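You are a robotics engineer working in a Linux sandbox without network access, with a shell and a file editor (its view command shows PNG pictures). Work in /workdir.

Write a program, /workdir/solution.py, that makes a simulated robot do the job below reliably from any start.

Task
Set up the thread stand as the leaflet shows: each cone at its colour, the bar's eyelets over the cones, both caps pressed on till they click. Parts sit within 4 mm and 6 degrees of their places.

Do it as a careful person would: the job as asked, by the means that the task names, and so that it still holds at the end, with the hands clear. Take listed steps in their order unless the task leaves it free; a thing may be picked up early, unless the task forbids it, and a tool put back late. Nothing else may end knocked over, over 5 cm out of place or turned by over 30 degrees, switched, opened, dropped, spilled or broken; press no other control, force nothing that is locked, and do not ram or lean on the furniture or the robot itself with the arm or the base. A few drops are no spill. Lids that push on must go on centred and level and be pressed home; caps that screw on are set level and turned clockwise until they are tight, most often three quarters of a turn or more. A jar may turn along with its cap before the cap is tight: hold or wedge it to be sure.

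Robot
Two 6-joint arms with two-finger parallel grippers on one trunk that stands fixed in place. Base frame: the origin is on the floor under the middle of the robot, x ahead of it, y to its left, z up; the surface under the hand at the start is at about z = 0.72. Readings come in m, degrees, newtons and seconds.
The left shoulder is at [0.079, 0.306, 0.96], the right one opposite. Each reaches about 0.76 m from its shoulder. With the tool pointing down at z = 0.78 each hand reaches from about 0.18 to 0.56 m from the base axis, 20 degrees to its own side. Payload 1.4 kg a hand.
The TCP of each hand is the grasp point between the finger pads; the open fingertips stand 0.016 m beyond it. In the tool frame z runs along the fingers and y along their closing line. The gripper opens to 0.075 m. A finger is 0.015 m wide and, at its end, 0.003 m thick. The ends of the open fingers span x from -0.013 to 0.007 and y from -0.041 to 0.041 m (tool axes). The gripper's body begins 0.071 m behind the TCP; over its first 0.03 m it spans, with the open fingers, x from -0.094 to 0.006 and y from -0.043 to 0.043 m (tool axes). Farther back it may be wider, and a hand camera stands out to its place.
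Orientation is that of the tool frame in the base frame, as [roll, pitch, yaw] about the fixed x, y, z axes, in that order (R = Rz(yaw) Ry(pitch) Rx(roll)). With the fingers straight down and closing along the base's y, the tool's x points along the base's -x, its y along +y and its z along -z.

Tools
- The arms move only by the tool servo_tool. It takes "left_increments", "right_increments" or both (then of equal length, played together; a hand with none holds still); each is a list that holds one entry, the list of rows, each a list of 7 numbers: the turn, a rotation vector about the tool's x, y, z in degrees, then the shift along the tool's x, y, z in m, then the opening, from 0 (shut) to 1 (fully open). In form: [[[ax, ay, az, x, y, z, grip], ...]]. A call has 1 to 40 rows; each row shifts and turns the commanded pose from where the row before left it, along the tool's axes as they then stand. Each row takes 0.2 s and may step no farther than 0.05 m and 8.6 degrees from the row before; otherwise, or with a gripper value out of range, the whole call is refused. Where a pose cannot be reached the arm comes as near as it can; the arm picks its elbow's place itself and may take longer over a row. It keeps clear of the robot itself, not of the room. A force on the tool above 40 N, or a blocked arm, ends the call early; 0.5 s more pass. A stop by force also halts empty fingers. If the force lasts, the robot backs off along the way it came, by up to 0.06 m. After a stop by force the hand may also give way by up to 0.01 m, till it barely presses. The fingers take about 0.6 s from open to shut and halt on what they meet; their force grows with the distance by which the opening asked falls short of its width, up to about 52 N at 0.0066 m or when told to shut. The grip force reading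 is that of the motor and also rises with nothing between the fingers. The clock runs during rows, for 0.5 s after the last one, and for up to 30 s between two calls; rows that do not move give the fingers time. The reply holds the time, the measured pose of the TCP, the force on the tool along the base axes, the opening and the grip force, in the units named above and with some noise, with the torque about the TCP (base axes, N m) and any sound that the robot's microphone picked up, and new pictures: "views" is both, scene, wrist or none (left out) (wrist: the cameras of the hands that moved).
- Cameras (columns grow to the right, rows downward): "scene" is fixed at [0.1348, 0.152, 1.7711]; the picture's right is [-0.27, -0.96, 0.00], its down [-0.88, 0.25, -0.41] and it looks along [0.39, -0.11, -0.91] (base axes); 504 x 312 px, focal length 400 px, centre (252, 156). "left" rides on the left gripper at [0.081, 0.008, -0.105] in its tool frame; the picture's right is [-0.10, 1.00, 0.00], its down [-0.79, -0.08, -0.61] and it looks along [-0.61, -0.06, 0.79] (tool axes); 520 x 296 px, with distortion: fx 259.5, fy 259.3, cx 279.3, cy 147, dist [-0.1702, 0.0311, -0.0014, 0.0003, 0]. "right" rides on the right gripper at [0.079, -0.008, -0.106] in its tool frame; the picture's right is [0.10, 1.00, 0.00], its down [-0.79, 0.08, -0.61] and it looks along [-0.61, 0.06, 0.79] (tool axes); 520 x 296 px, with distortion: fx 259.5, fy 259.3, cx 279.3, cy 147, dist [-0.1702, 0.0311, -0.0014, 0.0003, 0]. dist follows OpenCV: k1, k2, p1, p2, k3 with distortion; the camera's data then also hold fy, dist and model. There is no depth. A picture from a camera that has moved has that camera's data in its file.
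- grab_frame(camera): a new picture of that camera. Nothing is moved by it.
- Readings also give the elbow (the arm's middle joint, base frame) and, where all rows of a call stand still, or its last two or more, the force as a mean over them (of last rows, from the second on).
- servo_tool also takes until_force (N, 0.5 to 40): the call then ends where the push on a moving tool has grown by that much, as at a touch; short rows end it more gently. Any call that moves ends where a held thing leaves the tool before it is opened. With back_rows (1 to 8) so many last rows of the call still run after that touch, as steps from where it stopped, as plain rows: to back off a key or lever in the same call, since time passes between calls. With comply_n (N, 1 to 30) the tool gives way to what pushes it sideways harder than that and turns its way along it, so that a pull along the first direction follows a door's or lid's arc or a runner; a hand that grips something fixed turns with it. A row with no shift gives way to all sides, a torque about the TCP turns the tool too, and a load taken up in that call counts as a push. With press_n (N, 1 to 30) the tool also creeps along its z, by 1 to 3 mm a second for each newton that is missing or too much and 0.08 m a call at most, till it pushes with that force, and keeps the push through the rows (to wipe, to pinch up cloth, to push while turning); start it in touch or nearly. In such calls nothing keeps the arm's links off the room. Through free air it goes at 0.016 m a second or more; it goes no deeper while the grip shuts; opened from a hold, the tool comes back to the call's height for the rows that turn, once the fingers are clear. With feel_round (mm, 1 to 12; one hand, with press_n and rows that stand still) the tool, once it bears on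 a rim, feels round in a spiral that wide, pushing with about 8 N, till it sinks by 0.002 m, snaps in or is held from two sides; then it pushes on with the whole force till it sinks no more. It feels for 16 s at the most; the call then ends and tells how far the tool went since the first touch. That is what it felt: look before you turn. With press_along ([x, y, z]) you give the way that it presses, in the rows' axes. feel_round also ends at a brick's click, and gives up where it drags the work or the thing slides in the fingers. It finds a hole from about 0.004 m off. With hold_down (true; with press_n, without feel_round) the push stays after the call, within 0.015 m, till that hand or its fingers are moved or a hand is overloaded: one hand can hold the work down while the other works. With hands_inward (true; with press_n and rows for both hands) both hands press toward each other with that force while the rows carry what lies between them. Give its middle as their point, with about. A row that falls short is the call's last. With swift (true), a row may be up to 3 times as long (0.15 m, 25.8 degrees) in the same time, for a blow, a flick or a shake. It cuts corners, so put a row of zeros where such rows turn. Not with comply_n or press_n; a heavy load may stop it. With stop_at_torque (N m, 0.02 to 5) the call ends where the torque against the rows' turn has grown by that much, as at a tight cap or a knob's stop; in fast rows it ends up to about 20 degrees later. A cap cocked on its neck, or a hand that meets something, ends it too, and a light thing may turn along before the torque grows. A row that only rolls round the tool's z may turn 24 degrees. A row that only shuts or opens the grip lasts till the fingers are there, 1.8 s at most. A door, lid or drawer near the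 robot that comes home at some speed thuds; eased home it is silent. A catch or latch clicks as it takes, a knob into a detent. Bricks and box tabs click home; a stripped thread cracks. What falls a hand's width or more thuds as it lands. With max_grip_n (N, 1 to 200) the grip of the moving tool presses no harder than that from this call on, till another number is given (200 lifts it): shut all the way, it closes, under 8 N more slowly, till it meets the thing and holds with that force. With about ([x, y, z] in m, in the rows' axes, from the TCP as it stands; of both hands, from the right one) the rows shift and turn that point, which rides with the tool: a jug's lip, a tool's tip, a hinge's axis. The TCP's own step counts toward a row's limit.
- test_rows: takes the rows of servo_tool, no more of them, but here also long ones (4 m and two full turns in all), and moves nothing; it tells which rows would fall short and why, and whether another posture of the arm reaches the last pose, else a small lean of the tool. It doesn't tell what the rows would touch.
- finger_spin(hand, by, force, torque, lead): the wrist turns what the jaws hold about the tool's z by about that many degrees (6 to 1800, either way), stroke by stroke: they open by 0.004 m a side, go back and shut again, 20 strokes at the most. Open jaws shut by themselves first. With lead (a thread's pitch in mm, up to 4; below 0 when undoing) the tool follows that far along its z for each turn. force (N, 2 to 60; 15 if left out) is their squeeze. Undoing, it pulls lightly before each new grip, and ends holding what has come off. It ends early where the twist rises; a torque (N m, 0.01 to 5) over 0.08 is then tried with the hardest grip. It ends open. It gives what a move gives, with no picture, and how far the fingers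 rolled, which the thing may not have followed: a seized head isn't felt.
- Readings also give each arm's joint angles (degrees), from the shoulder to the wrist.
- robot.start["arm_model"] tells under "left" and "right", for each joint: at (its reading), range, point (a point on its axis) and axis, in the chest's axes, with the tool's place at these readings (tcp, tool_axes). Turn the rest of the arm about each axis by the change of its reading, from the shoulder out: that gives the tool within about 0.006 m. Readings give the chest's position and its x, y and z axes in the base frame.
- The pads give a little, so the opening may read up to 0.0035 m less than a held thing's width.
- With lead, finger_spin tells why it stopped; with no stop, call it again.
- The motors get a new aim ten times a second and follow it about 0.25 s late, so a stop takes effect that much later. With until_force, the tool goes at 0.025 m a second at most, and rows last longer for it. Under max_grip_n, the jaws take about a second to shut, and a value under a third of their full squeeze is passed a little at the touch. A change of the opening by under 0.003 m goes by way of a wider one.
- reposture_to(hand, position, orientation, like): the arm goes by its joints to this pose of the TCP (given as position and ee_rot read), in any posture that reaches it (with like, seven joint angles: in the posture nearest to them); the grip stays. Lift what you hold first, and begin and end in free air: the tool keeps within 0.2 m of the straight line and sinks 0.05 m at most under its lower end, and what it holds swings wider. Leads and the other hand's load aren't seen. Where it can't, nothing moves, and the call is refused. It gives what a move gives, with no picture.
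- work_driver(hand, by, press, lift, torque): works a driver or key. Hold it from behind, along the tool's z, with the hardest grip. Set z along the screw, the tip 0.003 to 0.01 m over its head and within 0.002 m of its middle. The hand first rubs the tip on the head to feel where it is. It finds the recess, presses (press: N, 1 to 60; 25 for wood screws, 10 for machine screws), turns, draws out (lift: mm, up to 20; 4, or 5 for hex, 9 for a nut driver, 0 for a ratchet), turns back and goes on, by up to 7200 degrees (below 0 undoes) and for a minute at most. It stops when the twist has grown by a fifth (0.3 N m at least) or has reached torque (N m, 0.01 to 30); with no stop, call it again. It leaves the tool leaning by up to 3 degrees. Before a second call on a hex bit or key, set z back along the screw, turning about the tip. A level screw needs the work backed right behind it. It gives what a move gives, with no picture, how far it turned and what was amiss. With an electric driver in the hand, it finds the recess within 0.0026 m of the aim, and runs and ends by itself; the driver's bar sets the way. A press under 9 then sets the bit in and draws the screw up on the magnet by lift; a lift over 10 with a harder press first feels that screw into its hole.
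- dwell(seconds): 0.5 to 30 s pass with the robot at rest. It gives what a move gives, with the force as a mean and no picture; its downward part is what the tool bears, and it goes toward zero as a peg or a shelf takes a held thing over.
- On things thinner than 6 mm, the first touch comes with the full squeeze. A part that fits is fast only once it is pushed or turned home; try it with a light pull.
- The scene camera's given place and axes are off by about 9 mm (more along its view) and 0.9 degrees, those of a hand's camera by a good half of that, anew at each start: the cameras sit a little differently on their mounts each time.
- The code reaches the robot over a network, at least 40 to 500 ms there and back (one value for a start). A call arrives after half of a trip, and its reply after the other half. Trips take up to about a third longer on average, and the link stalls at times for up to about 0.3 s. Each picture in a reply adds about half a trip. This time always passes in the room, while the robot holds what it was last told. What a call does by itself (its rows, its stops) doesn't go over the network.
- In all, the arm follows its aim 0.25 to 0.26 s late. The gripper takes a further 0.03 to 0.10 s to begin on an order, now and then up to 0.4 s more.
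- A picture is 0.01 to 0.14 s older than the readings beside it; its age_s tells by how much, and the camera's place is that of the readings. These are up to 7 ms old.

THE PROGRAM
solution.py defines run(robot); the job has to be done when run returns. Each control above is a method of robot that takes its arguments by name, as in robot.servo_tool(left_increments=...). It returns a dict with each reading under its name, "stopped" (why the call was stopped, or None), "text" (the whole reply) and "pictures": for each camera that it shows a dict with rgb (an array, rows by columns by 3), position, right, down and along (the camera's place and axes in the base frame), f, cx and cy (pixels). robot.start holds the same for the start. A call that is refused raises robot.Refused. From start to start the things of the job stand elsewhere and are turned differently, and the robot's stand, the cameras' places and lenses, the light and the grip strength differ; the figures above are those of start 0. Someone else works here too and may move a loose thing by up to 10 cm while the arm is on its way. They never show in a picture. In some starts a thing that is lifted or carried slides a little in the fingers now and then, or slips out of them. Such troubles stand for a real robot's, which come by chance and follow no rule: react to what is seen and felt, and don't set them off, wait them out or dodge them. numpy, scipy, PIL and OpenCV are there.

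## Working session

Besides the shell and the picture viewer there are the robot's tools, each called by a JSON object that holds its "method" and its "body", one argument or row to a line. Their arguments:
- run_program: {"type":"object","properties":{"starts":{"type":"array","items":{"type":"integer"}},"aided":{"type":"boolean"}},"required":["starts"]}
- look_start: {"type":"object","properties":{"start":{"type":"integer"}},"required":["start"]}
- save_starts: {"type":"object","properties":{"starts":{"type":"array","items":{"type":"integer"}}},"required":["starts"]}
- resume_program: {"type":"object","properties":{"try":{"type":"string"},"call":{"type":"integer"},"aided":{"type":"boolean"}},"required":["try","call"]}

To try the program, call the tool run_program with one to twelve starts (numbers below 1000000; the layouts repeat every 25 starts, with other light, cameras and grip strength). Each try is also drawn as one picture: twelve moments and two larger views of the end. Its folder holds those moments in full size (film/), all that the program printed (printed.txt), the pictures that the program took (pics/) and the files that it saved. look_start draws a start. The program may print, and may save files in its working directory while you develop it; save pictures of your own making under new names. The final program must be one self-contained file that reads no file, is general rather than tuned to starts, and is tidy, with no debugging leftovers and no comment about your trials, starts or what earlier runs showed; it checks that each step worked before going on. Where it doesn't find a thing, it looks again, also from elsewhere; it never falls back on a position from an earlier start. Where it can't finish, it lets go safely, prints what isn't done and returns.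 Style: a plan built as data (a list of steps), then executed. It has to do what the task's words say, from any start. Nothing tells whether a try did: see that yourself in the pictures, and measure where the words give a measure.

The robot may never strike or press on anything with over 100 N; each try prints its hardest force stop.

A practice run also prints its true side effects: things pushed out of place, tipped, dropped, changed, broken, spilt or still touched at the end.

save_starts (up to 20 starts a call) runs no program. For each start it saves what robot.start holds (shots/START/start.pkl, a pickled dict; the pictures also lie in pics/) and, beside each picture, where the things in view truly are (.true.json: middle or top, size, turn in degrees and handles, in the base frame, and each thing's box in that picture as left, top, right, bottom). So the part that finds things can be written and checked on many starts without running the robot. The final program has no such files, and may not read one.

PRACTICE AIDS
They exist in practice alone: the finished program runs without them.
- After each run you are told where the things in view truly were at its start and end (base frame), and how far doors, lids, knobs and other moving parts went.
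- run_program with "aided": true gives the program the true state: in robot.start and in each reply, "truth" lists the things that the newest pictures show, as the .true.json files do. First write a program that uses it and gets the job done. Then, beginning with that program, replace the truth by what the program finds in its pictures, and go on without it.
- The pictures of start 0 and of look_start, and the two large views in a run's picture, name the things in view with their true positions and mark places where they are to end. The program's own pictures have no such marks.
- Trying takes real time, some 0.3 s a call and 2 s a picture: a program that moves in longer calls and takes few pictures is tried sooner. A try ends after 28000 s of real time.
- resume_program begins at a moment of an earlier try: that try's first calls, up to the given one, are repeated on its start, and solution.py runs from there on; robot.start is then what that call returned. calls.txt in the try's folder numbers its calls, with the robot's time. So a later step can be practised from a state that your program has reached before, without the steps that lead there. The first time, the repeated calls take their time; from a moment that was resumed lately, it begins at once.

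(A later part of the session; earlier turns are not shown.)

{"method": "run_program", "body": {
  "starts": [75,76,77,78,79,80,81,82,83,84,85,86]
}}

```text
start 75: the program ran to its end; ended at 821 s after 228 calls; force stops 0; side effects: none; picture: runs/029_start75/film.png
truly, at the start (base frame, m): cone pad middle [0.54, -0.237, 0.724], turned 31.0 degrees; cone holder middle [0.47, -0.268, 0.735], turned 163.0 degrees; thread cone middle [0.498, 0.286, 0.767], turned 118.0 degrees; cone pad middle [0.445, -0.421, 0.724], turned 57.0 degrees; cone holder middle [0.391, -0.107, 0.735], turned 99.0 degrees; thread cone middle [0.357, 0.369, 0.767], turned 132.0 degrees; cone pad middle [0.35, -0.355, 0.724], turned -176.0 degrees; cone holder middle [0.54, -0.43, 0.735], turned -156.0 degrees; thread cone middle [0.401, 0.282, 0.767], turned -85.0 degrees; cone pad middle [0.689, -0.33, 0.724], turned 105.0 degrees; cone holder middle [0.52, -0.317, 0.735], turned -89.0 degrees; thread cone middle [0.515, 0.418, 0.767], turned 159.0 degrees; mast middle [0.622, 0.364, 0.817], turned -7.0 degrees; mast middle [0.614, 0.292, 0.817], turned -7.0 degrees; guide bar middle [0.389, 0.1, 0.726], turned -82.0 degrees; mast cap middle [0.36, -0.231, 0.728], turned 17.0 degrees
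truly, at the end (base frame, m): cone pad middle [0.507, 0.058, 0.738], turned 63.0 degrees; thread cone middle [0.506, 0.133, 0.789], turned 99.0 degrees; cone pad middle [0.507, -0.093, 0.738], turned 97.0 degrees; thread cone middle [0.508, 0.058, 0.789], turned 89.0 degrees; cone pad middle [0.506, -0.017, 0.738], turned -132.0 degrees; thread cone middle [0.508, -0.017, 0.789], turned -118.0 degrees; cone pad middle [0.507, 0.132, 0.738], turned 161.0 degrees; thread cone middle [0.507, -0.093, 0.789], turned 102.0 degrees; mast middle [0.563, -0.055, 0.827], turned -50.0 degrees; mast middle [0.563, 0.095, 0.827], turned -29.0 degrees; guide bar middle [0.538, 0.02, 0.905], turned -90.0 degrees; mast cap middle [0.563, -0.055, 0.92], turned 30.0 degrees; mast cap middle [0.563, 0.095, 0.92], turned 31.0 degrees; iron heat dial middle [0.489, 0.57, 0.94], turned to 0.0 degrees (shut 0.0, open 270.0); iron middle [0.474, 0.569, 0.936], turned 0.0 degrees; mast block middle [0.618, 0.328, 0.738], turned -97.0 degrees
truly, parts that move: iron heat dial turns from 0 (shut) to 270 (open) degrees: 0 at the start, 0 to 0 on the way, 0 at the end

start 76: the program ran to its end; ended at 757 s after 222 calls; force stops 0; side effects: none; picture: runs/029_start76/film.png
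truly, at the start (base frame, m): cone pad middle [0.314, -0.283, 0.724], turned -165.0 degrees; cone holder middle [0.61, -0.313, 0.735], turned -153.0 degrees; thread cone middle [0.489, 0.179, 0.767], turned 3.0 degrees; cone pad middle [0.317, -0.376, 0.724], turned 67.0 degrees; cone holder middle [0.641, -0.376, 0.735], turned -126.0 degrees; thread cone middle [0.35, 0.283, 0.767], turned -146.0 degrees; cone pad middle [0.482, -0.297, 0.724], turned -25.0 degrees; cone holder middle [0.49, -0.229, 0.735], turned -144.0 degrees; thread cone middle [0.353, 0.197, 0.767], turned 22.0 degrees; cone pad middle [0.4, -0.43, 0.724], turned 18.0 degrees; cone holder middle [0.485, -0.375, 0.735], turned 111.0 degrees; thread cone middle [0.497, 0.289, 0.767], turned 177.0 degrees; mast middle [0.582, 0.309, 0.817], turned 3.0 degrees; mast middle [0.586, 0.238, 0.817], turned 3.0 degrees; guide bar middle [0.343, 0.024, 0.726], turned -91.0 degrees; mast cap middle [0.413, -0.351, 0.728], turned -166.0 degrees
truly, at the end (base frame, m): cone pad middle [0.457, 0.007, 0.738], turned -131.0 degrees; thread cone middle [0.458, 0.083, 0.789], turned -10.0 degrees; cone pad middle [0.457, -0.067, 0.738], turned 113.0 degrees; thread cone middle [0.458, 0.007, 0.789], turned -179.0 degrees; cone pad middle [0.456, 0.082, 0.738], turned 18.0 degrees; thread cone middle [0.457, -0.067, 0.789], turned -3.0 degrees; cone pad middle [0.456, -0.143, 0.738], turned 56.0 degrees; thread cone middle [0.457, -0.144, 0.789], turned 147.0 degrees; mast middle [0.513, -0.105, 0.827], turned -40.0 degrees; mast middle [0.513, 0.045, 0.827], turned -20.0 degrees; guide bar middle [0.488, -0.03, 0.905], turned -90.0 degrees; mast cap middle [0.513, 0.044, 0.92], turned -120.0 degrees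; mast cap middle [0.513, -0.104, 0.92], turned 40.0 degrees; iron middle [0.424, 0.519, 0.936], turned 0.0 degrees; mast block middle [0.583, 0.273, 0.738], turned -87.0 degrees; thread stand base middle [0.472, -0.03, 0.761], turned -90.0 degrees

start 77: the program ran to its end; ended at 725 s after 210 calls; force stops 0; side effects: none; picture: runs/029_start77/film.png
truly, at the start (base frame, m): cone pad middle [0.425, -0.199, 0.724], turned -139.0 degrees; cone holder middle [0.651, -0.293, 0.735], turned -144.0 degrees; thread cone middle [0.491, 0.273, 0.767], turned 1.0 degrees; cone pad middle [0.361, -0.329, 0.724], turned 29.0 degrees; cone holder middle [0.55, -0.347, 0.735], turned -19.0 degrees; thread cone middle [0.405, 0.323, 0.767], turned 53.0 degrees; cone pad middle [0.576, -0.423, 0.724], turned -63.0 degrees; cone holder middle [0.495, -0.194, 0.735], turned 93.0 degrees; thread cone middle [0.384, 0.202, 0.767], turned 138.0 degrees; cone pad middle [0.454, -0.31, 0.724], turned -11.0 degrees; cone holder middle [0.687, -0.235, 0.735], turned -23.0 degrees; thread cone middle [0.49, 0.386, 0.767], turned -3.0 degrees; mast middle [0.678, 0.366, 0.817], turned -11.0 degrees; mast middle [0.664, 0.296, 0.817], turned -11.0 degrees; guide bar middle [0.379, 0.012, 0.726], turned -90.0 degrees; mast cap middle [0.374, -0.446, 0.728], turned 54.0 degrees
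truly, at the end (base frame, m): cone pad middle [0.507, 0.058, 0.738], turned -115.0 degrees; thread cone middle [0.506, 0.133, 0.789], turned -16.0 degrees; cone pad middle [0.507, -0.017, 0.738], turned 67.0 degrees; thread cone middle [0.506, 0.057, 0.789], turned 22.0 degrees; cone pad middle [0.507, -0.092, 0.738], turned -17.0 degrees; thread cone middle [0.508, -0.017, 0.789], turned 119.0 degrees; cone pad middle [0.508, 0.133, 0.738], turned 51.0 degrees; thread cone middle [0.507, -0.094, 0.789], turned -55.0 degrees; mast middle [0.563, -0.055, 0.827], turned -53.0 degrees; mast middle [0.563, 0.095, 0.827], turned -33.0 degrees; guide bar middle [0.538, 0.02, 0.905], turned -90.0 degrees; mast cap middle [0.563, -0.055, 0.92], turned 147.0 degrees; mast cap middle [0.563, 0.095, 0.92], turned -60.0 degrees; iron heat dial middle [0.489, 0.57, 0.94], turned to 0.0 degrees (shut 0.0, open 270.0); iron middle [0.474, 0.569, 0.936], turned 0.0 degrees
truly, parts that move: iron heat dial turns from 0 (shut) to 270 (open) degrees: 0 at the start, 0 to 0 on the way, 0 at the end

start 78: the program ran to its end; ended at 717 s after 215 calls; force stops 0; side effects: none; picture: runs/029_start78/film.png
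truly, at the start (base frame, m): cone pad middle [0.405, -0.292, 0.724], turned 64.0 degrees; cone holder middle [0.618, -0.358, 0.735], turned 74.0 degrees; thread cone middle [0.434, 0.232, 0.767], turned 143.0 degrees; cone pad middle [0.695, -0.28, 0.724], turned -108.0 degrees; cone holder middle [0.341, -0.149, 0.735], turned 100.0 degrees; thread cone middle [0.351, 0.298, 0.767], turned 102.0 degrees; cone pad middle [0.445, -0.4, 0.724], turned 120.0 degrees; cone holder middle [0.487, -0.23, 0.735], turned 75.0 degrees; thread cone middle [0.351, 0.2, 0.767], turned 71.0 degrees; cone pad middle [0.543, -0.307, 0.724], turned -4.0 degrees; cone holder middle [0.349, -0.384, 0.735], turned -4.0 degrees; thread cone middle [0.483, 0.378, 0.767], turned 124.0 degrees; mast middle [0.596, 0.376, 0.817], turned 10.0 degrees; mast middle [0.608, 0.305, 0.817], turned 10.0 degrees; guide bar middle [0.335, 0.013, 0.726], turned -89.0 degrees; mast cap middle [0.335, -0.208, 0.728], turned -149.0 degrees
truly, at the end (base frame, m): cone pad middle [0.457, 0.132, 0.738], turned 119.0 degrees; thread cone middle [0.457, 0.134, 0.789], turned 130.0 degrees; cone pad middle [0.456, -0.092, 0.738], turned -79.0 degrees; thread cone middle [0.456, 0.057, 0.789], turned 71.0 degrees; cone pad middle [0.456, -0.018, 0.738], turned 170.0 degrees; thread cone middle [0.456, -0.019, 0.789], turned 50.0 degrees; cone pad middle [0.457, 0.057, 0.738], turned 41.0 degrees; thread cone middle [0.457, -0.093, 0.789], turned 68.0 degrees; mast middle [0.513, -0.055, 0.827], turned -36.0 degrees; mast middle [0.513, 0.095, 0.827], turned -15.0 degrees; guide bar middle [0.487, 0.019, 0.905], turned -90.0 degrees; mast cap middle [0.513, -0.055, 0.92], turned -140.0 degrees; mast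 cap middle [0.513, 0.095, 0.92], turned 169.0 degrees; iron heat dial middle [0.439, 0.57, 0.94], turned to 0.0 degrees (shut 0.0, open 270.0); iron middle [0.424, 0.569, 0.936], turned 0.0 degrees; mast block middle [0.602, 0.341, 0.738], turned -80.0 degrees
truly, parts that move: iron heat dial turns from 0 (shut) to 270 (open) degrees: 0 at the start, 0 to 0 on the way, 0 at the end

start 79: the program ran to its end; ended at 890 s after 235 calls; force stops 0; side effects: none; picture: runs/029_start79/film.png
truly, at the start (base frame, m): cone pad middle [0.379, -0.178, 0.724], turned 11.0 degrees; cone holder middle [0.584, -0.249, 0.735], turned 173.0 degrees; thread cone middle [0.496, 0.245, 0.767], turned 80.0 degrees; cone pad middle [0.366, -0.276, 0.724], turned 57.0 degrees; cone holder middle [0.52, -0.345, 0.735], turned -89.0 degrees; thread cone middle [0.466, 0.324, 0.767], turned 12.0 degrees; cone pad middle [0.466, -0.414, 0.724], turned 161.0 degrees; cone holder middle [0.363, -0.348, 0.735], turned 79.0 degrees; thread cone middle [0.377, 0.246, 0.767], turned -77.0 degrees; cone pad middle [0.684, -0.257, 0.724], turned 156.0 degrees; cone holder middle [0.511, -0.238, 0.735], turned -73.0 degrees; thread cone middle [0.51, 0.394, 0.767], turned 90.0 degrees; mast middle [0.61, 0.363, 0.817], turned -3.0 degrees; mast middle [0.606, 0.291, 0.817], turned -3.0 degrees; guide bar middle [0.399, -0.005, 0.726], turned -84.0 degrees; mast cap middle [0.538, -0.394, 0.728], turned -146.0 degrees
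truly, at the end (base frame, m): cone pad middle [0.506, 0.057, 0.738], turned 30.0 degrees; thread cone middle [0.506, 0.133, 0.789], turned 67.0 degrees; cone pad middle [0.508, -0.018, 0.738], turned 86.0 degrees; thread cone middle [0.508, 0.058, 0.789], turned -20.0 degrees; cone pad middle [0.506, 0.132, 0.738], turned -131.0 degrees; thread cone middle [0.507, -0.019, 0.789], turned -103.0 degrees; cone pad middle [0.507, -0.093, 0.738], turned 168.0 degrees; thread cone middle [0.508, -0.092, 0.789], turned 28.0 degrees; mast middle [0.563, -0.055, 0.827], turned -45.0 degrees; mast middle [0.563, 0.095, 0.827], turned -24.0 degrees; guide bar middle [0.538, 0.02, 0.905], turned -90.0 degrees; mast cap middle [0.563, -0.056, 0.92], turned -110.0 degrees; mast cap middle [0.563, 0.095, 0.92], turned 87.0 degrees; iron heat dial middle [0.489, 0.57, 0.94], turned to 0.0 degrees (shut 0.0, open 270.0); iron middle [0.474, 0.569, 0.936], turned 0.0 degrees; mast block middle [0.608, 0.327, 0.738], turned -93.0 degrees
truly, parts that move: iron heat dial turns from 0 (shut) to 270 (open) degrees: 0 at the start, 0 to 0 on the way, 0 at the end

start 80: the program ran to its end; ended at 703 s after 203 calls; force stops 0; side effects: none; picture: runs/029_start80/film.png
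truly, at the start (base frame, m): cone pad middle [0.319, -0.173, 0.724], turned -112.0 degrees; cone holder middle [0.311, -0.37, 0.735], turned -88.0 degrees; thread cone middle [0.496, 0.228, 0.767], turned 55.0 degrees; cone pad middle [0.624, -0.395, 0.724], turned -172.0 degrees; cone holder middle [0.669, -0.252, 0.735], turned 20.0 degrees; thread cone middle [0.363, 0.341, 0.767], turned 4.0 degrees; cone pad middle [0.398, -0.196, 0.724], turned -176.0 degrees; cone holder middle [0.464, -0.236, 0.735], turned -171.0 degrees; thread cone middle [0.362, 0.222, 0.767], turned -57.0 degrees; cone pad middle [0.538, -0.297, 0.724], turned -19.0 degrees; cone holder middle [0.472, -0.312, 0.735], turned -99.0 degrees; thread cone middle [0.511, 0.318, 0.767], turned -18.0 degrees; mast middle [0.637, 0.367, 0.817], turned -6.0 degrees; mast middle [0.629, 0.296, 0.817], turned -6.0 degrees; guide bar middle [0.346, 0.022, 0.726], turned -95.0 degrees; mast cap middle [0.295, -0.329, 0.728], turned -80.0 degrees
truly, at the end (base frame, m): cone pad middle [0.456, -0.017, 0.738], turned -102.0 degrees; thread cone middle [0.458, 0.133, 0.789], turned 42.0 degrees; cone pad middle [0.457, -0.092, 0.738], turned -135.0 degrees; thread cone middle [0.459, 0.056, 0.789], turned -34.0 degrees; cone pad middle [0.457, 0.133, 0.738], turned -143.0 degrees; thread cone middle [0.458, -0.019, 0.789], turned -80.0 degrees; cone pad middle [0.457, 0.058, 0.738], turned 23.0 degrees; thread cone middle [0.457, -0.094, 0.789], turned -65.0 degrees; mast middle [0.513, -0.055, 0.827], turned -50.0 degrees; mast middle [0.513, 0.095, 0.827], turned -30.0 degrees; guide bar middle [0.488, 0.02, 0.905], turned -90.0 degrees; mast cap middle [0.513, -0.055, 0.92], turned 17.0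 degrees; mast cap middle [0.513, 0.095, 0.92], turned 88.0 degrees; iron heat dial middle [0.439, 0.57, 0.94], turned to 0.0 degrees (shut 0.0, open 270.0); iron middle [0.424, 0.569, 0.936], turned 0.0 degrees; mast block middle [0.632, 0.331, 0.738], turned -96.0 degrees
truly, parts that move: iron heat dial turns from 0 (shut) to 270 (open) degrees: 0 at the start, 0 to 0 on the way, 0 at the end

start 81: the program ran to its end; ended at 736 s after 227 calls; force stops 0; side effects: none; picture: runs/029_start81/film.png
truly, at the start (base frame, m): cone pad middle [0.464, -0.506, 0.724], turned 75.0 degrees; cone holder middle [0.542, -0.403, 0.735], turned 105.0 degrees; thread cone middle [0.475, 0.226, 0.767], turned 172.0 degrees; cone pad middle [0.504, -0.257, 0.724], turned 21.0 degrees; cone holder middle [0.606, -0.383, 0.735], turned 147.0 degrees; thread cone middle [0.428, 0.297, 0.767], turned -180.0 degrees; cone pad middle [0.616, -0.31, 0.724], turned 167.0 degrees; cone holder middle [0.709, -0.345, 0.735], turned -96.0 degrees; thread cone middle [0.394, 0.199, 0.767], turned -177.0 degrees; cone pad middle [0.448, -0.35, 0.724], turned 97.0 degrees; cone holder middle [0.369, -0.431, 0.735], turned -104.0 degrees; thread cone middle [0.556, 0.307, 0.767], turned -97.0 degrees; mast middle [0.682, 0.308, 0.817], turned 6.0 degrees; mast middle [0.69, 0.236, 0.817], turned 6.0 degrees; guide bar middle [0.375, -0.035, 0.726], turned -87.0 degrees; mast cap middle [0.407, -0.241, 0.728], turned -10.0 degrees
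truly, at the end (base frame, m): cone pad middle [0.507, -0.142, 0.738], turned -180.0 degrees; thread cone middle [0.508, 0.083, 0.789], turned 156.0 degrees; cone pad middle [0.506, 0.083, 0.738], turned 56.0 degrees; thread cone middle [0.508, 0.007, 0.789], turned 148.0 degrees; cone pad middle [0.506, 0.007, 0.738], turned -157.0 degrees; thread cone middle [0.507, -0.069, 0.789], turned 160.0 degrees; cone pad middle [0.507, -0.068, 0.738], turned 119.0 degrees; thread cone middle [0.506, -0.143, 0.789], turned -123.0 degrees; mast middle [0.563, -0.105, 0.827], turned -34.0 degrees; mast middle [0.563, 0.045, 0.827], turned -16.0 degrees; guide bar middle [0.538, -0.031, 0.905], turned -90.0 degrees; mast cap middle [0.563, -0.105, 0.92], turned 0.0 degrees; mast cap middle [0.563, 0.045, 0.92], turned 146.0 degrees; iron heat dial middle [0.489, 0.52, 0.94], turned to 0.0 degrees (shut 0.0, open 270.0); iron middle [0.474, 0.519, 0.936], turned 0.0 degrees
truly, parts that move: iron heat dial turns from 0 (shut) to 270 (open) degrees: 0 at the start, 0 to 0 on the way, 0 at the end
Trying again (pad): the pad is not where it was.

start 82: the program ran to its end; ended at 914 s after 242 calls; force stops 0; side effects: none; picture: runs/029_start82/film.png
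truly, at the start (base frame, m): cone pad middle [0.547, -0.334, 0.724], turned -106.0 degrees; cone holder middle [0.486, -0.344, 0.735], turned 1.0 degrees; thread cone middle [0.542, 0.261, 0.767], turned -87.0 degrees; cone pad middle [0.421, -0.175, 0.724], turned -2.0 degrees; cone holder middle [0.746, -0.235, 0.735], turned 117.0 degrees; thread cone middle [0.34, 0.344, 0.767], turned -34.0 degrees; cone pad middle [0.53, -0.178, 0.724], turned -13.0 degrees; cone holder middle [0.677, -0.292, 0.735], turned 18.0 degrees; thread cone middle [0.419, 0.258, 0.767], turned -129.0 degrees; cone pad middle [0.668, -0.364, 0.724], turned -72.0 degrees; cone holder middle [0.406, -0.292, 0.735], turned 18.0 degrees; thread cone middle [0.556, 0.361, 0.767], turned 154.0 degrees; mast middle [0.659, 0.353, 0.817], turned -6.0 degrees; mast middle [0.652, 0.281, 0.817], turned -6.0 degrees; guide bar middle [0.389, 0.038, 0.726], turned -84.0 degrees; mast cap middle [0.481, -0.245, 0.728], turned -48.0 degrees
truly, at the end (base frame, m): cone pad middle [0.507, 0.058, 0.738], turned -64.0 degrees; thread cone middle [0.507, 0.133, 0.789], turned -103.0 degrees; cone pad middle [0.507, -0.017, 0.738], turned 10.0 degrees; thread cone middle [0.507, 0.057, 0.789], turned -70.0 degrees; cone pad middle [0.506, -0.093, 0.738], turned -2.0 degrees; thread cone middle [0.508, -0.017, 0.789], turned -157.0 degrees; cone pad middle [0.508, 0.133, 0.738], turned -20.0 degrees; thread cone middle [0.507, -0.094, 0.789], turned 105.0 degrees; mast middle [0.563, -0.055, 0.827], turned -46.0 degrees; mast middle [0.563, 0.095, 0.827], turned -28.0 degrees; guide bar middle [0.538, 0.021, 0.905], turned -90.0 degrees; mast cap middle [0.563, -0.055, 0.92], turned -29.0 degrees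; mast cap middle [0.563, 0.095, 0.92], turned -142.0 degrees; iron heat dial middle [0.489, 0.57, 0.94], turned to 0.0 degrees (shut 0.0, open 270.0); iron middle [0.474, 0.569, 0.936], turned 0.0 degrees; mast block middle [0.655, 0.316, 0.738], turned -96.0 degrees
truly, parts that move: iron heat dial turns from 0 (shut) to 270 (open) degrees: 0 at the start, 0 to 0 on the way, 0 at the end
Trying again (holder): there is no free way.
Trying again (holder): there is no free way.
Trying again (holder): there is no free way.
Trying again (holder): the bar is not where it was.

start 83: the program ran to its end; ended at 760 s after 226 calls; force stops 0; side effects: none; picture: runs/029_start83/film.png
truly, at the start (base frame, m): cone pad middle [0.672, -0.464, 0.724], turned -23.0 degrees; cone holder middle [0.637, -0.305, 0.735], turned -46.0 degrees; thread cone middle [0.501, 0.271, 0.767], turned -15.0 degrees; cone pad middle [0.384, -0.47, 0.724], turned 161.0 degrees; cone holder middle [0.307, -0.35, 0.735], turned 117.0 degrees; thread cone middle [0.393, 0.228, 0.767], turned 4.0 degrees; cone pad middle [0.453, -0.276, 0.724], turned 166.0 degrees; cone holder middle [0.377, -0.383, 0.735], turned -132.0 degrees; thread cone middle [0.313, 0.208, 0.767], turned -80.0 degrees; cone pad middle [0.691, -0.382, 0.724], turned 67.0 degrees; cone holder middle [0.549, -0.319, 0.735], turned -58.0 degrees; thread cone middle [0.369, 0.301, 0.767], turned 2.0 degrees; mast middle [0.635, 0.304, 0.817], turned -16.0 degrees; mast middle [0.615, 0.235, 0.817], turned -16.0 degrees; guide bar middle [0.34, -0.12, 0.726], turned -88.0 degrees; mast cap middle [0.375, -0.335, 0.728], turned 62.0 degrees
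truly, at the end (base frame, m): cone pad middle [0.457, 0.007, 0.738], turned 49.0 degrees; thread cone middle [0.458, 0.084, 0.789], turned -32.0 degrees; cone pad middle [0.457, -0.067, 0.738], turned -142.0 degrees; thread cone middle [0.458, 0.008, 0.789], turned -28.0 degrees; cone pad middle [0.457, 0.082, 0.738], turned -141.0 degrees; thread cone middle [0.458, -0.068, 0.789], turned -92.0 degrees; cone pad middle [0.457, -0.142, 0.738], turned 91.0 degrees; thread cone middle [0.458, -0.142, 0.789], turned -45.0 degrees; mast middle [0.513, -0.105, 0.827], turned -59.0 degrees; mast middle [0.513, 0.045, 0.827], turned -41.0 degrees; guide bar middle [0.487, -0.03, 0.905], turned -90.0 degrees; mast cap middle [0.513, -0.105, 0.92], turned 94.0 degrees; mast cap middle [0.513, 0.045, 0.92], turned -135.0 degrees; iron heat dial middle [0.439, 0.52, 0.94], turned to 0.0 degrees (shut 0.0, open 270.0); iron middle [0.424, 0.519, 0.936], turned 0.0 degrees; mast block middle [0.624, 0.27, 0.738], turned -106.0 degrees
truly, parts that move: iron heat dial turns from 0 (shut) to 270 (open) degrees: 0 at the start, 0 to 0 on the way, 0 at the end
Trying again (pad): the pad is not where it was.

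start 84: the program ran to its end; ended at 1752 s after 453 calls; force stops 0; side effects: ts cap0 on the floor; picture: runs/029_start84/film.png
truly, at the start (base frame, m): cone pad middle [0.535, -0.139, 0.724], turned -65.0 degrees; cone holder middle [0.486, -0.331, 0.735], turned -167.0 degrees; thread cone middle [0.436, 0.327, 0.767], turned 113.0 degrees; cone pad middle [0.543, -0.399, 0.724], turned -49.0 degrees; cone holder middle [0.79, -0.354, 0.735], turned -28.0 degrees; thread cone middle [0.458, 0.432, 0.767], turned 102.0 degrees; cone pad middle [0.708, -0.249, 0.724], turned 44.0 degrees; cone holder middle [0.456, -0.141, 0.735], turned -168.0 degrees; thread cone middle [0.457, 0.245, 0.767], turned 115.0 degrees; cone pad middle [0.455, -0.253, 0.724], turned 3.0 degrees; cone holder middle [0.465, -0.394, 0.735], turned 22.0 degrees; thread cone middle [0.635, 0.387, 0.767], turned -130.0 degrees; mast middle [0.759, 0.42, 0.817], turned -25.0 degrees; mast middle [0.729, 0.355, 0.817], turned -25.0 degrees; guide bar middle [0.444, 0.07, 0.726], turned -90.0 degrees; mast cap middle [0.394, -0.354, 0.728], turned 66.0 degrees
truly, at the end (base frame, m): cone pad middle [0.557, 0.182, 0.738], turned -27.0 degrees; thread cone middle [0.557, 0.182, 0.789], turned 92.0 degrees; cone pad middle [0.557, -0.042, 0.738], turned 50.0 degrees; thread cone middle [0.558, 0.108, 0.789], turned 61.0 degrees; cone pad middle [0.558, 0.033, 0.738], turned 62.0 degrees; thread cone middle [0.558, 0.032, 0.789], turned 95.0 degrees; cone pad middle [0.557, 0.108, 0.738], turned 25.0 degrees; thread cone middle [0.558, -0.042, 0.789], turned -176.0 degrees; mast middle [0.613, -0.004, 0.827], turned -56.0 degrees; mast middle [0.594, 0.118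, 0.741], turned -179.0 degrees; guide bar middle [0.533, 0.0, 0.895], turned -21.0 degrees; mast cap middle [0.611, -0.003, 0.922], turned -8.0 degrees; iron middle [0.524, 0.619, 0.936], turned 0.0 degrees
truly, parts that move: iron heat dial turns from 0 (shut) to 270 (open) degrees: 0 at the start, 0 to 0 on the way, 0 at the end
Trying again (bar): stopped in row 14 (left hand): the held thing left the tool; the commanded pose is now the measured one.
Trying again (bar): the bar is not where it was.
Trying again (bar): the bar is not where it was.
Trying again (bar): the bar is not where it was.
Trying again (bar): the bar has slipped.
Trying again (cap): the cap does not go home.
Trying again (cap): stopped in row 6 (left hand): the arm was blocked; the commanded pose is now the measured one.
Trying again (cap): the cap does not go home.
Trying again (cap): the cap does not go home.
Trying again (cap): stopped in row 6 (left hand): the arm was blocked; the commanded pose is now the measured one.
Trying again (cap): the cap does not go home.
Trying again (cap): stopped in row 6 (left hand): the arm was blocked; the commanded pose is now the measured one.
Trying again (cap): a place is out of reach.
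Trying again (cap): a place is out of reach.
Trying again (cap): the way to the cap is not free.
Stopped, as no cap is in sight and in reach. Not done: cap 1.

start 85: the program ran to its end; ended at 709 s after 217 calls; force stops 0; side effects: none; picture: runs/029_start85/film.png
truly, at the start (base frame, m): cone pad middle [0.395, -0.313, 0.724], turned -9.0 degrees; cone holder middle [0.478, -0.312, 0.735], turned -158.0 degrees; thread cone middle [0.436, 0.316, 0.767], turned 180.0 degrees; cone pad middle [0.325, -0.149, 0.724], turned -32.0 degrees; cone holder middle [0.415, -0.208, 0.735], turned 101.0 degrees; thread cone middle [0.36, 0.351, 0.767], turned 92.0 degrees; cone pad middle [0.566, -0.311, 0.724], turned 59.0 degrees; cone holder middle [0.478, -0.212, 0.735], turned 81.0 degrees; thread cone middle [0.327, 0.264, 0.767], turned -110.0 degrees; cone pad middle [0.423, -0.44, 0.724], turned 90.0 degrees; cone holder middle [0.273, -0.426, 0.735], turned -151.0 degrees; thread cone middle [0.44, 0.395, 0.767], turned 79.0 degrees; mast middle [0.597, 0.354, 0.817], turned -10.0 degrees; mast middle [0.585, 0.283, 0.817], turned -10.0 degrees; guide bar middle [0.348, 0.041, 0.726], turned -95.0 degrees; mast cap middle [0.361, -0.379, 0.728], turned -180.0 degrees
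truly, at the end (base frame, m): cone pad middle [0.458, 0.133, 0.738], turned 40.0 degrees; thread cone middle [0.457, 0.132, 0.789], turned 154.0 degrees; cone pad middle [0.457, -0.017, 0.738], turned -29.0 degrees; thread cone middle [0.457, 0.057, 0.789], turned 50.0 degrees; cone pad middle [0.457, 0.057, 0.738], turned 103.0 degrees; thread cone middle [0.457, -0.018, 0.789], turned -143.0 degrees; cone pad middle [0.457, -0.092, 0.738], turned 171.0 degrees; thread cone middle [0.457, -0.093, 0.789], turned 20.0 degrees; mast middle [0.513, 0.095, 0.827], turned -39.0 degrees; mast middle [0.513, -0.055, 0.827], turned -47.0 degrees; guide bar middle [0.488, 0.02, 0.905], turned -90.0 degrees; mast cap middle [0.513, -0.055, 0.92], turned -137.0 degrees; mast cap middle [0.513, 0.095, 0.92], turned 148.0 degrees; iron heat dial middle [0.439, 0.57, 0.94], turned to 0.0 degrees (shut 0.0, open 270.0); iron middle [0.424, 0.569, 0.936], turned 0.0 degrees; mast block middle [0.591, 0.318, 0.738], turned -100.0 degrees
truly, parts that move: iron heat dial turns from 0 (shut) to 270 (open) degrees: 0 at the start, 0 to 0 on the way, 0 at the end

start 86: the program ran to its end; ended at 783 s after 226 calls; force stops 0; side effects: none; picture: runs/029_start86/film.png
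truly, at the start (base frame, m): cone pad middle [0.373, -0.188, 0.724], turned -7.0 degrees; cone holder middle [0.512, -0.164, 0.735], turned 166.0 degrees; thread cone middle [0.486, 0.24, 0.767], turned 134.0 degrees; cone pad middle [0.368, -0.286, 0.724], turned 140.0 degrees; cone holder middle [0.453, -0.425, 0.735], turned 145.0 degrees; thread cone middle [0.37, 0.401, 0.767], turned 109.0 degrees; cone pad middle [0.537, -0.258, 0.724], turned -7.0 degrees; cone holder middle [0.69, -0.3, 0.735], turned 143.0 degrees; thread cone middle [0.399, 0.285, 0.767], turned -79.0 degrees; cone pad middle [0.529, -0.404, 0.724], turned 52.0 degrees; cone holder middle [0.626, -0.331, 0.735], turned -58.0 degrees; thread cone middle [0.529, 0.332, 0.767], turned 130.0 degrees; mast middle [0.692, 0.379, 0.817], turned 2.0 degrees; mast middle [0.695, 0.307, 0.817], turned 2.0 degrees; guide bar middle [0.392, -0.014, 0.726], turned -86.0 degrees; mast cap middle [0.398, -0.39, 0.728], turned 113.0 degrees
truly, at the end (base frame, m): cone pad middle [0.507, -0.093, 0.738], turned -2.0 degrees; thread cone middle [0.507, 0.133, 0.789], turned 122.0 degrees; cone pad middle [0.506, -0.017, 0.738], turned 172.0 degrees; thread cone middle [0.508, 0.057, 0.789], turned 62.0 degrees; cone pad middle [0.506, 0.057, 0.738], turned 27.0 degrees; thread cone middle [0.507, -0.018, 0.789], turned -112.0 degrees; cone pad middle [0.506, 0.133, 0.738], turned 121.0 degrees; thread cone middle [0.507, -0.092, 0.789], turned 92.0 degrees; mast middle [0.563, 0.095, 0.827], turned -29.0 degrees; mast middle [0.563, -0.055, 0.827], turned -24.0 degrees; guide bar middle [0.537, 0.02, 0.905], turned -90.0 degrees; mast cap middle [0.563, -0.055, 0.92], turned 156.0 degrees; mast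 cap middle [0.563, 0.095, 0.92], turned 54.0 degrees; iron heat dial middle [0.489, 0.57, 0.94], turned to 0.0 degrees (shut 0.0, open 270.0); iron middle [0.474, 0.569, 0.936], turned 0.0 degrees
truly, parts that move: iron heat dial turns from 0 (shut) to 270 (open) degrees: 0 at the start, 0 to 0 on the way, 0 at the end
```

```bash
cd /workdir; head -c 1500 runs/029_start84/calls.txt; echo; grep -n -i "left the tool\|stopped\|thud" runs/029_start84/calls.txt | cut -c1-200 | head; ls runs/029_start84/pics | wc -l; ls runs/029_start84/
```

```text
1 1.1 s servo_tool
2 1.9 s reposture_to
3 5.5 s servo_tool
4 6.4 s servo_tool
5 7.2 s reposture_to
6 10.0 s servo_tool
7 15.0 s servo_tool
8 20.5 s servo_tool
9 24.6 s servo_tool
10 28.5 s servo_tool
11 32.9 s servo_tool
12 39.1 s servo_tool
13 43.6 s servo_tool
14 47.7 s servo_tool
15 51.0 s servo_tool
16 58.0 s servo_tool
17 62.9 s servo_tool
18 65.1 s servo_tool
19 68.7 s servo_tool
20 73.9 s servo_tool
21 76.7 s servo_tool
22 79.4 s servo_tool
23 82.2 s servo_tool
24 85.4 s servo_tool
25 87.1 s servo_tool
26 89.5 s servo_tool
27 94.2 s servo_tool
28 97.8 s servo_tool
29 101.1 s servo_tool
30 104.3 s servo_tool
31 106.7 s servo_tool
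32 109.1 s servo_tool
33 114.4 s servo_tool
34 117.6 s servo_tool
35 120.0 s servo_tool
36 122.9 s servo_tool
37 126.8 s servo_tool
38 128.2 s servo_tool
39 129.8 s servo_tool
40 132.2 s servo_tool
41 139.9 s servo_tool
42 143.2 s servo_tool
43 145.3 s servo_tool
44 147.6 s servo_tool
45 152.5 s servo_tool
46 155.6 s servo_tool
47 158.5 s servo_tool
48 162.5 s servo_tool
49 164.2 s servo_tool
50 166.6 s servo_tool
51 174.4 s servo_tool
52 177.7 s servo_tool
53 180.0 s servo_tool
54 184.1 s servo_tool
55 191.0 s servo_tool
56 193.9 s servo_tool
57 196.9 s servo_tool
58 199.6 s servo_tool
59 202.4 s servo_tool
60 206.5 s servo_tool
61 208.1 s servo_tool
62 210.6 s servo_tool
63 216.4 s servo_tool
64 222.1 s servo_tool
65 225.5 s servo_tool
66 228.1 s servo_tool
67 230.5 s servo_tool
68 235.9 s servo_tool
69 238.7 s servo_tool
70 241.7 s servo_too
430
calls.txt
film
film.png
pics
printed.txt
solution.py
```

View /workdir/runs/029_start84/film.png

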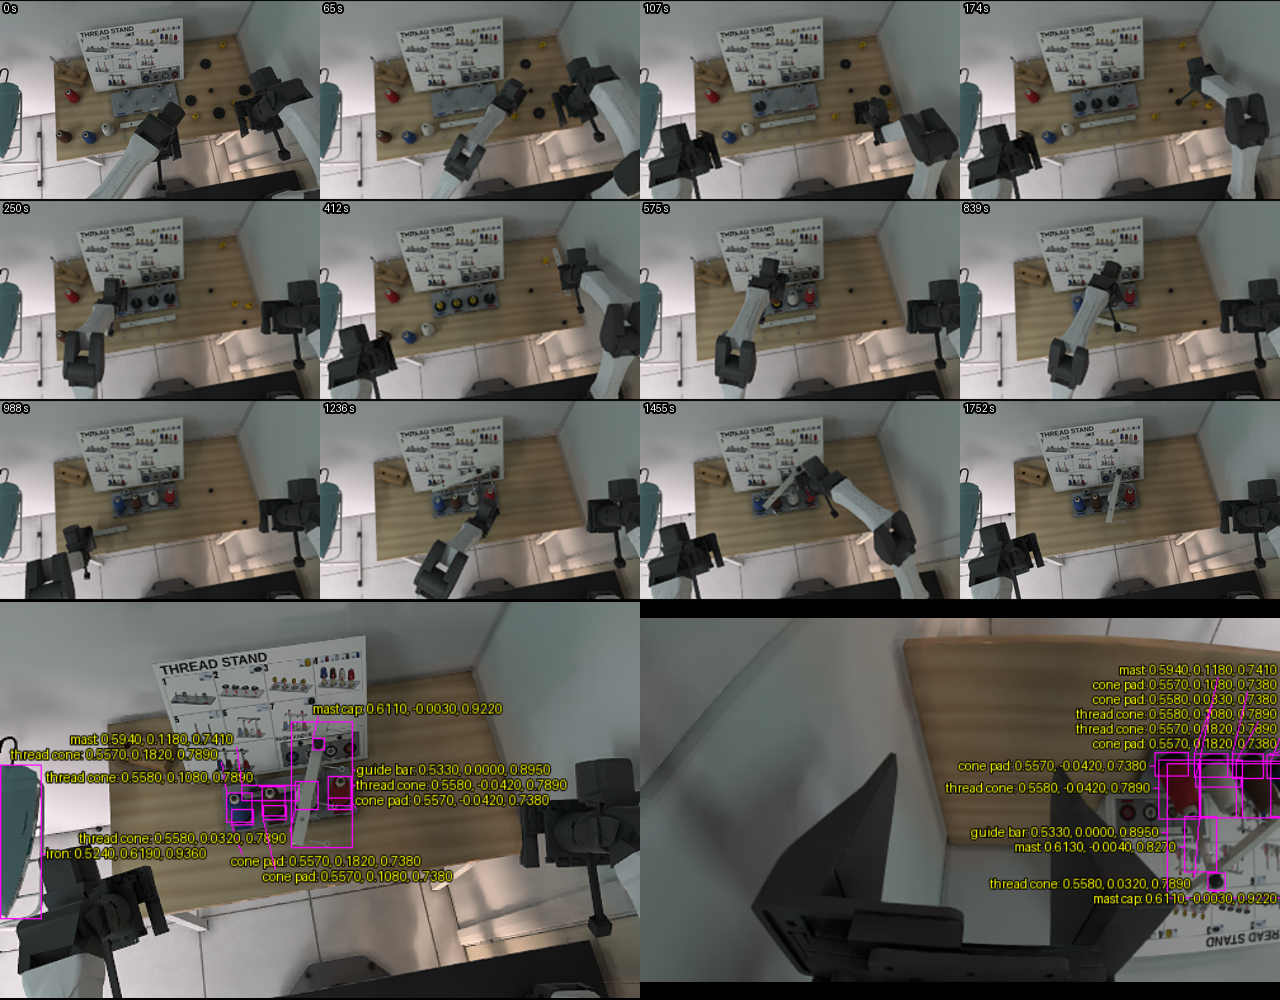

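```bash
cd /workdir; ls; ls runs | tail -20; wc -l src/*.py
```

```text
__pycache__
ba0.pkl
ba0.py
bases.pkl
build.py
cal1.py
cal2.py
cal3.py
ck.py
dev.py
e1.py
e2.py
e3.py
e4.py
final_v8.py
fing.pkl
fing.py
fr.py
harness.py
kin.py
lag.py
lag2.py
lag3.py
leaf0.py
lv.py
mv.py
ov.py
pics
rl.py
rp.py
runs
sd.py
shfit.py
shots
sm.py
solution.py
src
src_v1
src_v2
src_v3
src_v4
src_v5
src_v6
src_v7
src_v8
start0
sub.py
syn.py
syn2.py
t1.py
t10.py
t11.py
t12.py
t13.py
t14.py
t15.py
t16.py
t17.py
t18.py
t19.py
t2.py
t20.py
t21.py
t22.py
t23.py
t24.py
t25.py
t26.py
t27.py
t28.py
t29.py
t3.py
t30.py
t31.py
t32.py
t33.py
t34.py
t4.py
t40.py
t41.py
t42.py
t43.py
t44.py
t45.py
t46.py
t47.py
t48.py
t49.py
t5.py
t50.py
t51.py
t52.py
t6.py
t7.py
t8.py
t9.py
tab.py
up.py
v
vis.py
x1.py
x2.py
x3.py
x4.py
x5.py
x6.py
025_start110
025_start111
026_start109
027_start109
028_start13
028_start19
028_start24
028_start9
029_start75
029_start76
029_start77
029_start78
029_start79
029_start80
029_start81
029_start82
029_start83
029_start84
029_start85
029_start86
   169 src/a_geom.py
   334 src/b_shapes.py
   172 src/c_see.py
   229 src/d_belief.py
   400 src/e_scene.py
   186 src/f_move.py
   247 src/g_plan.py
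   554 src/h_job.py
  2291 total
```

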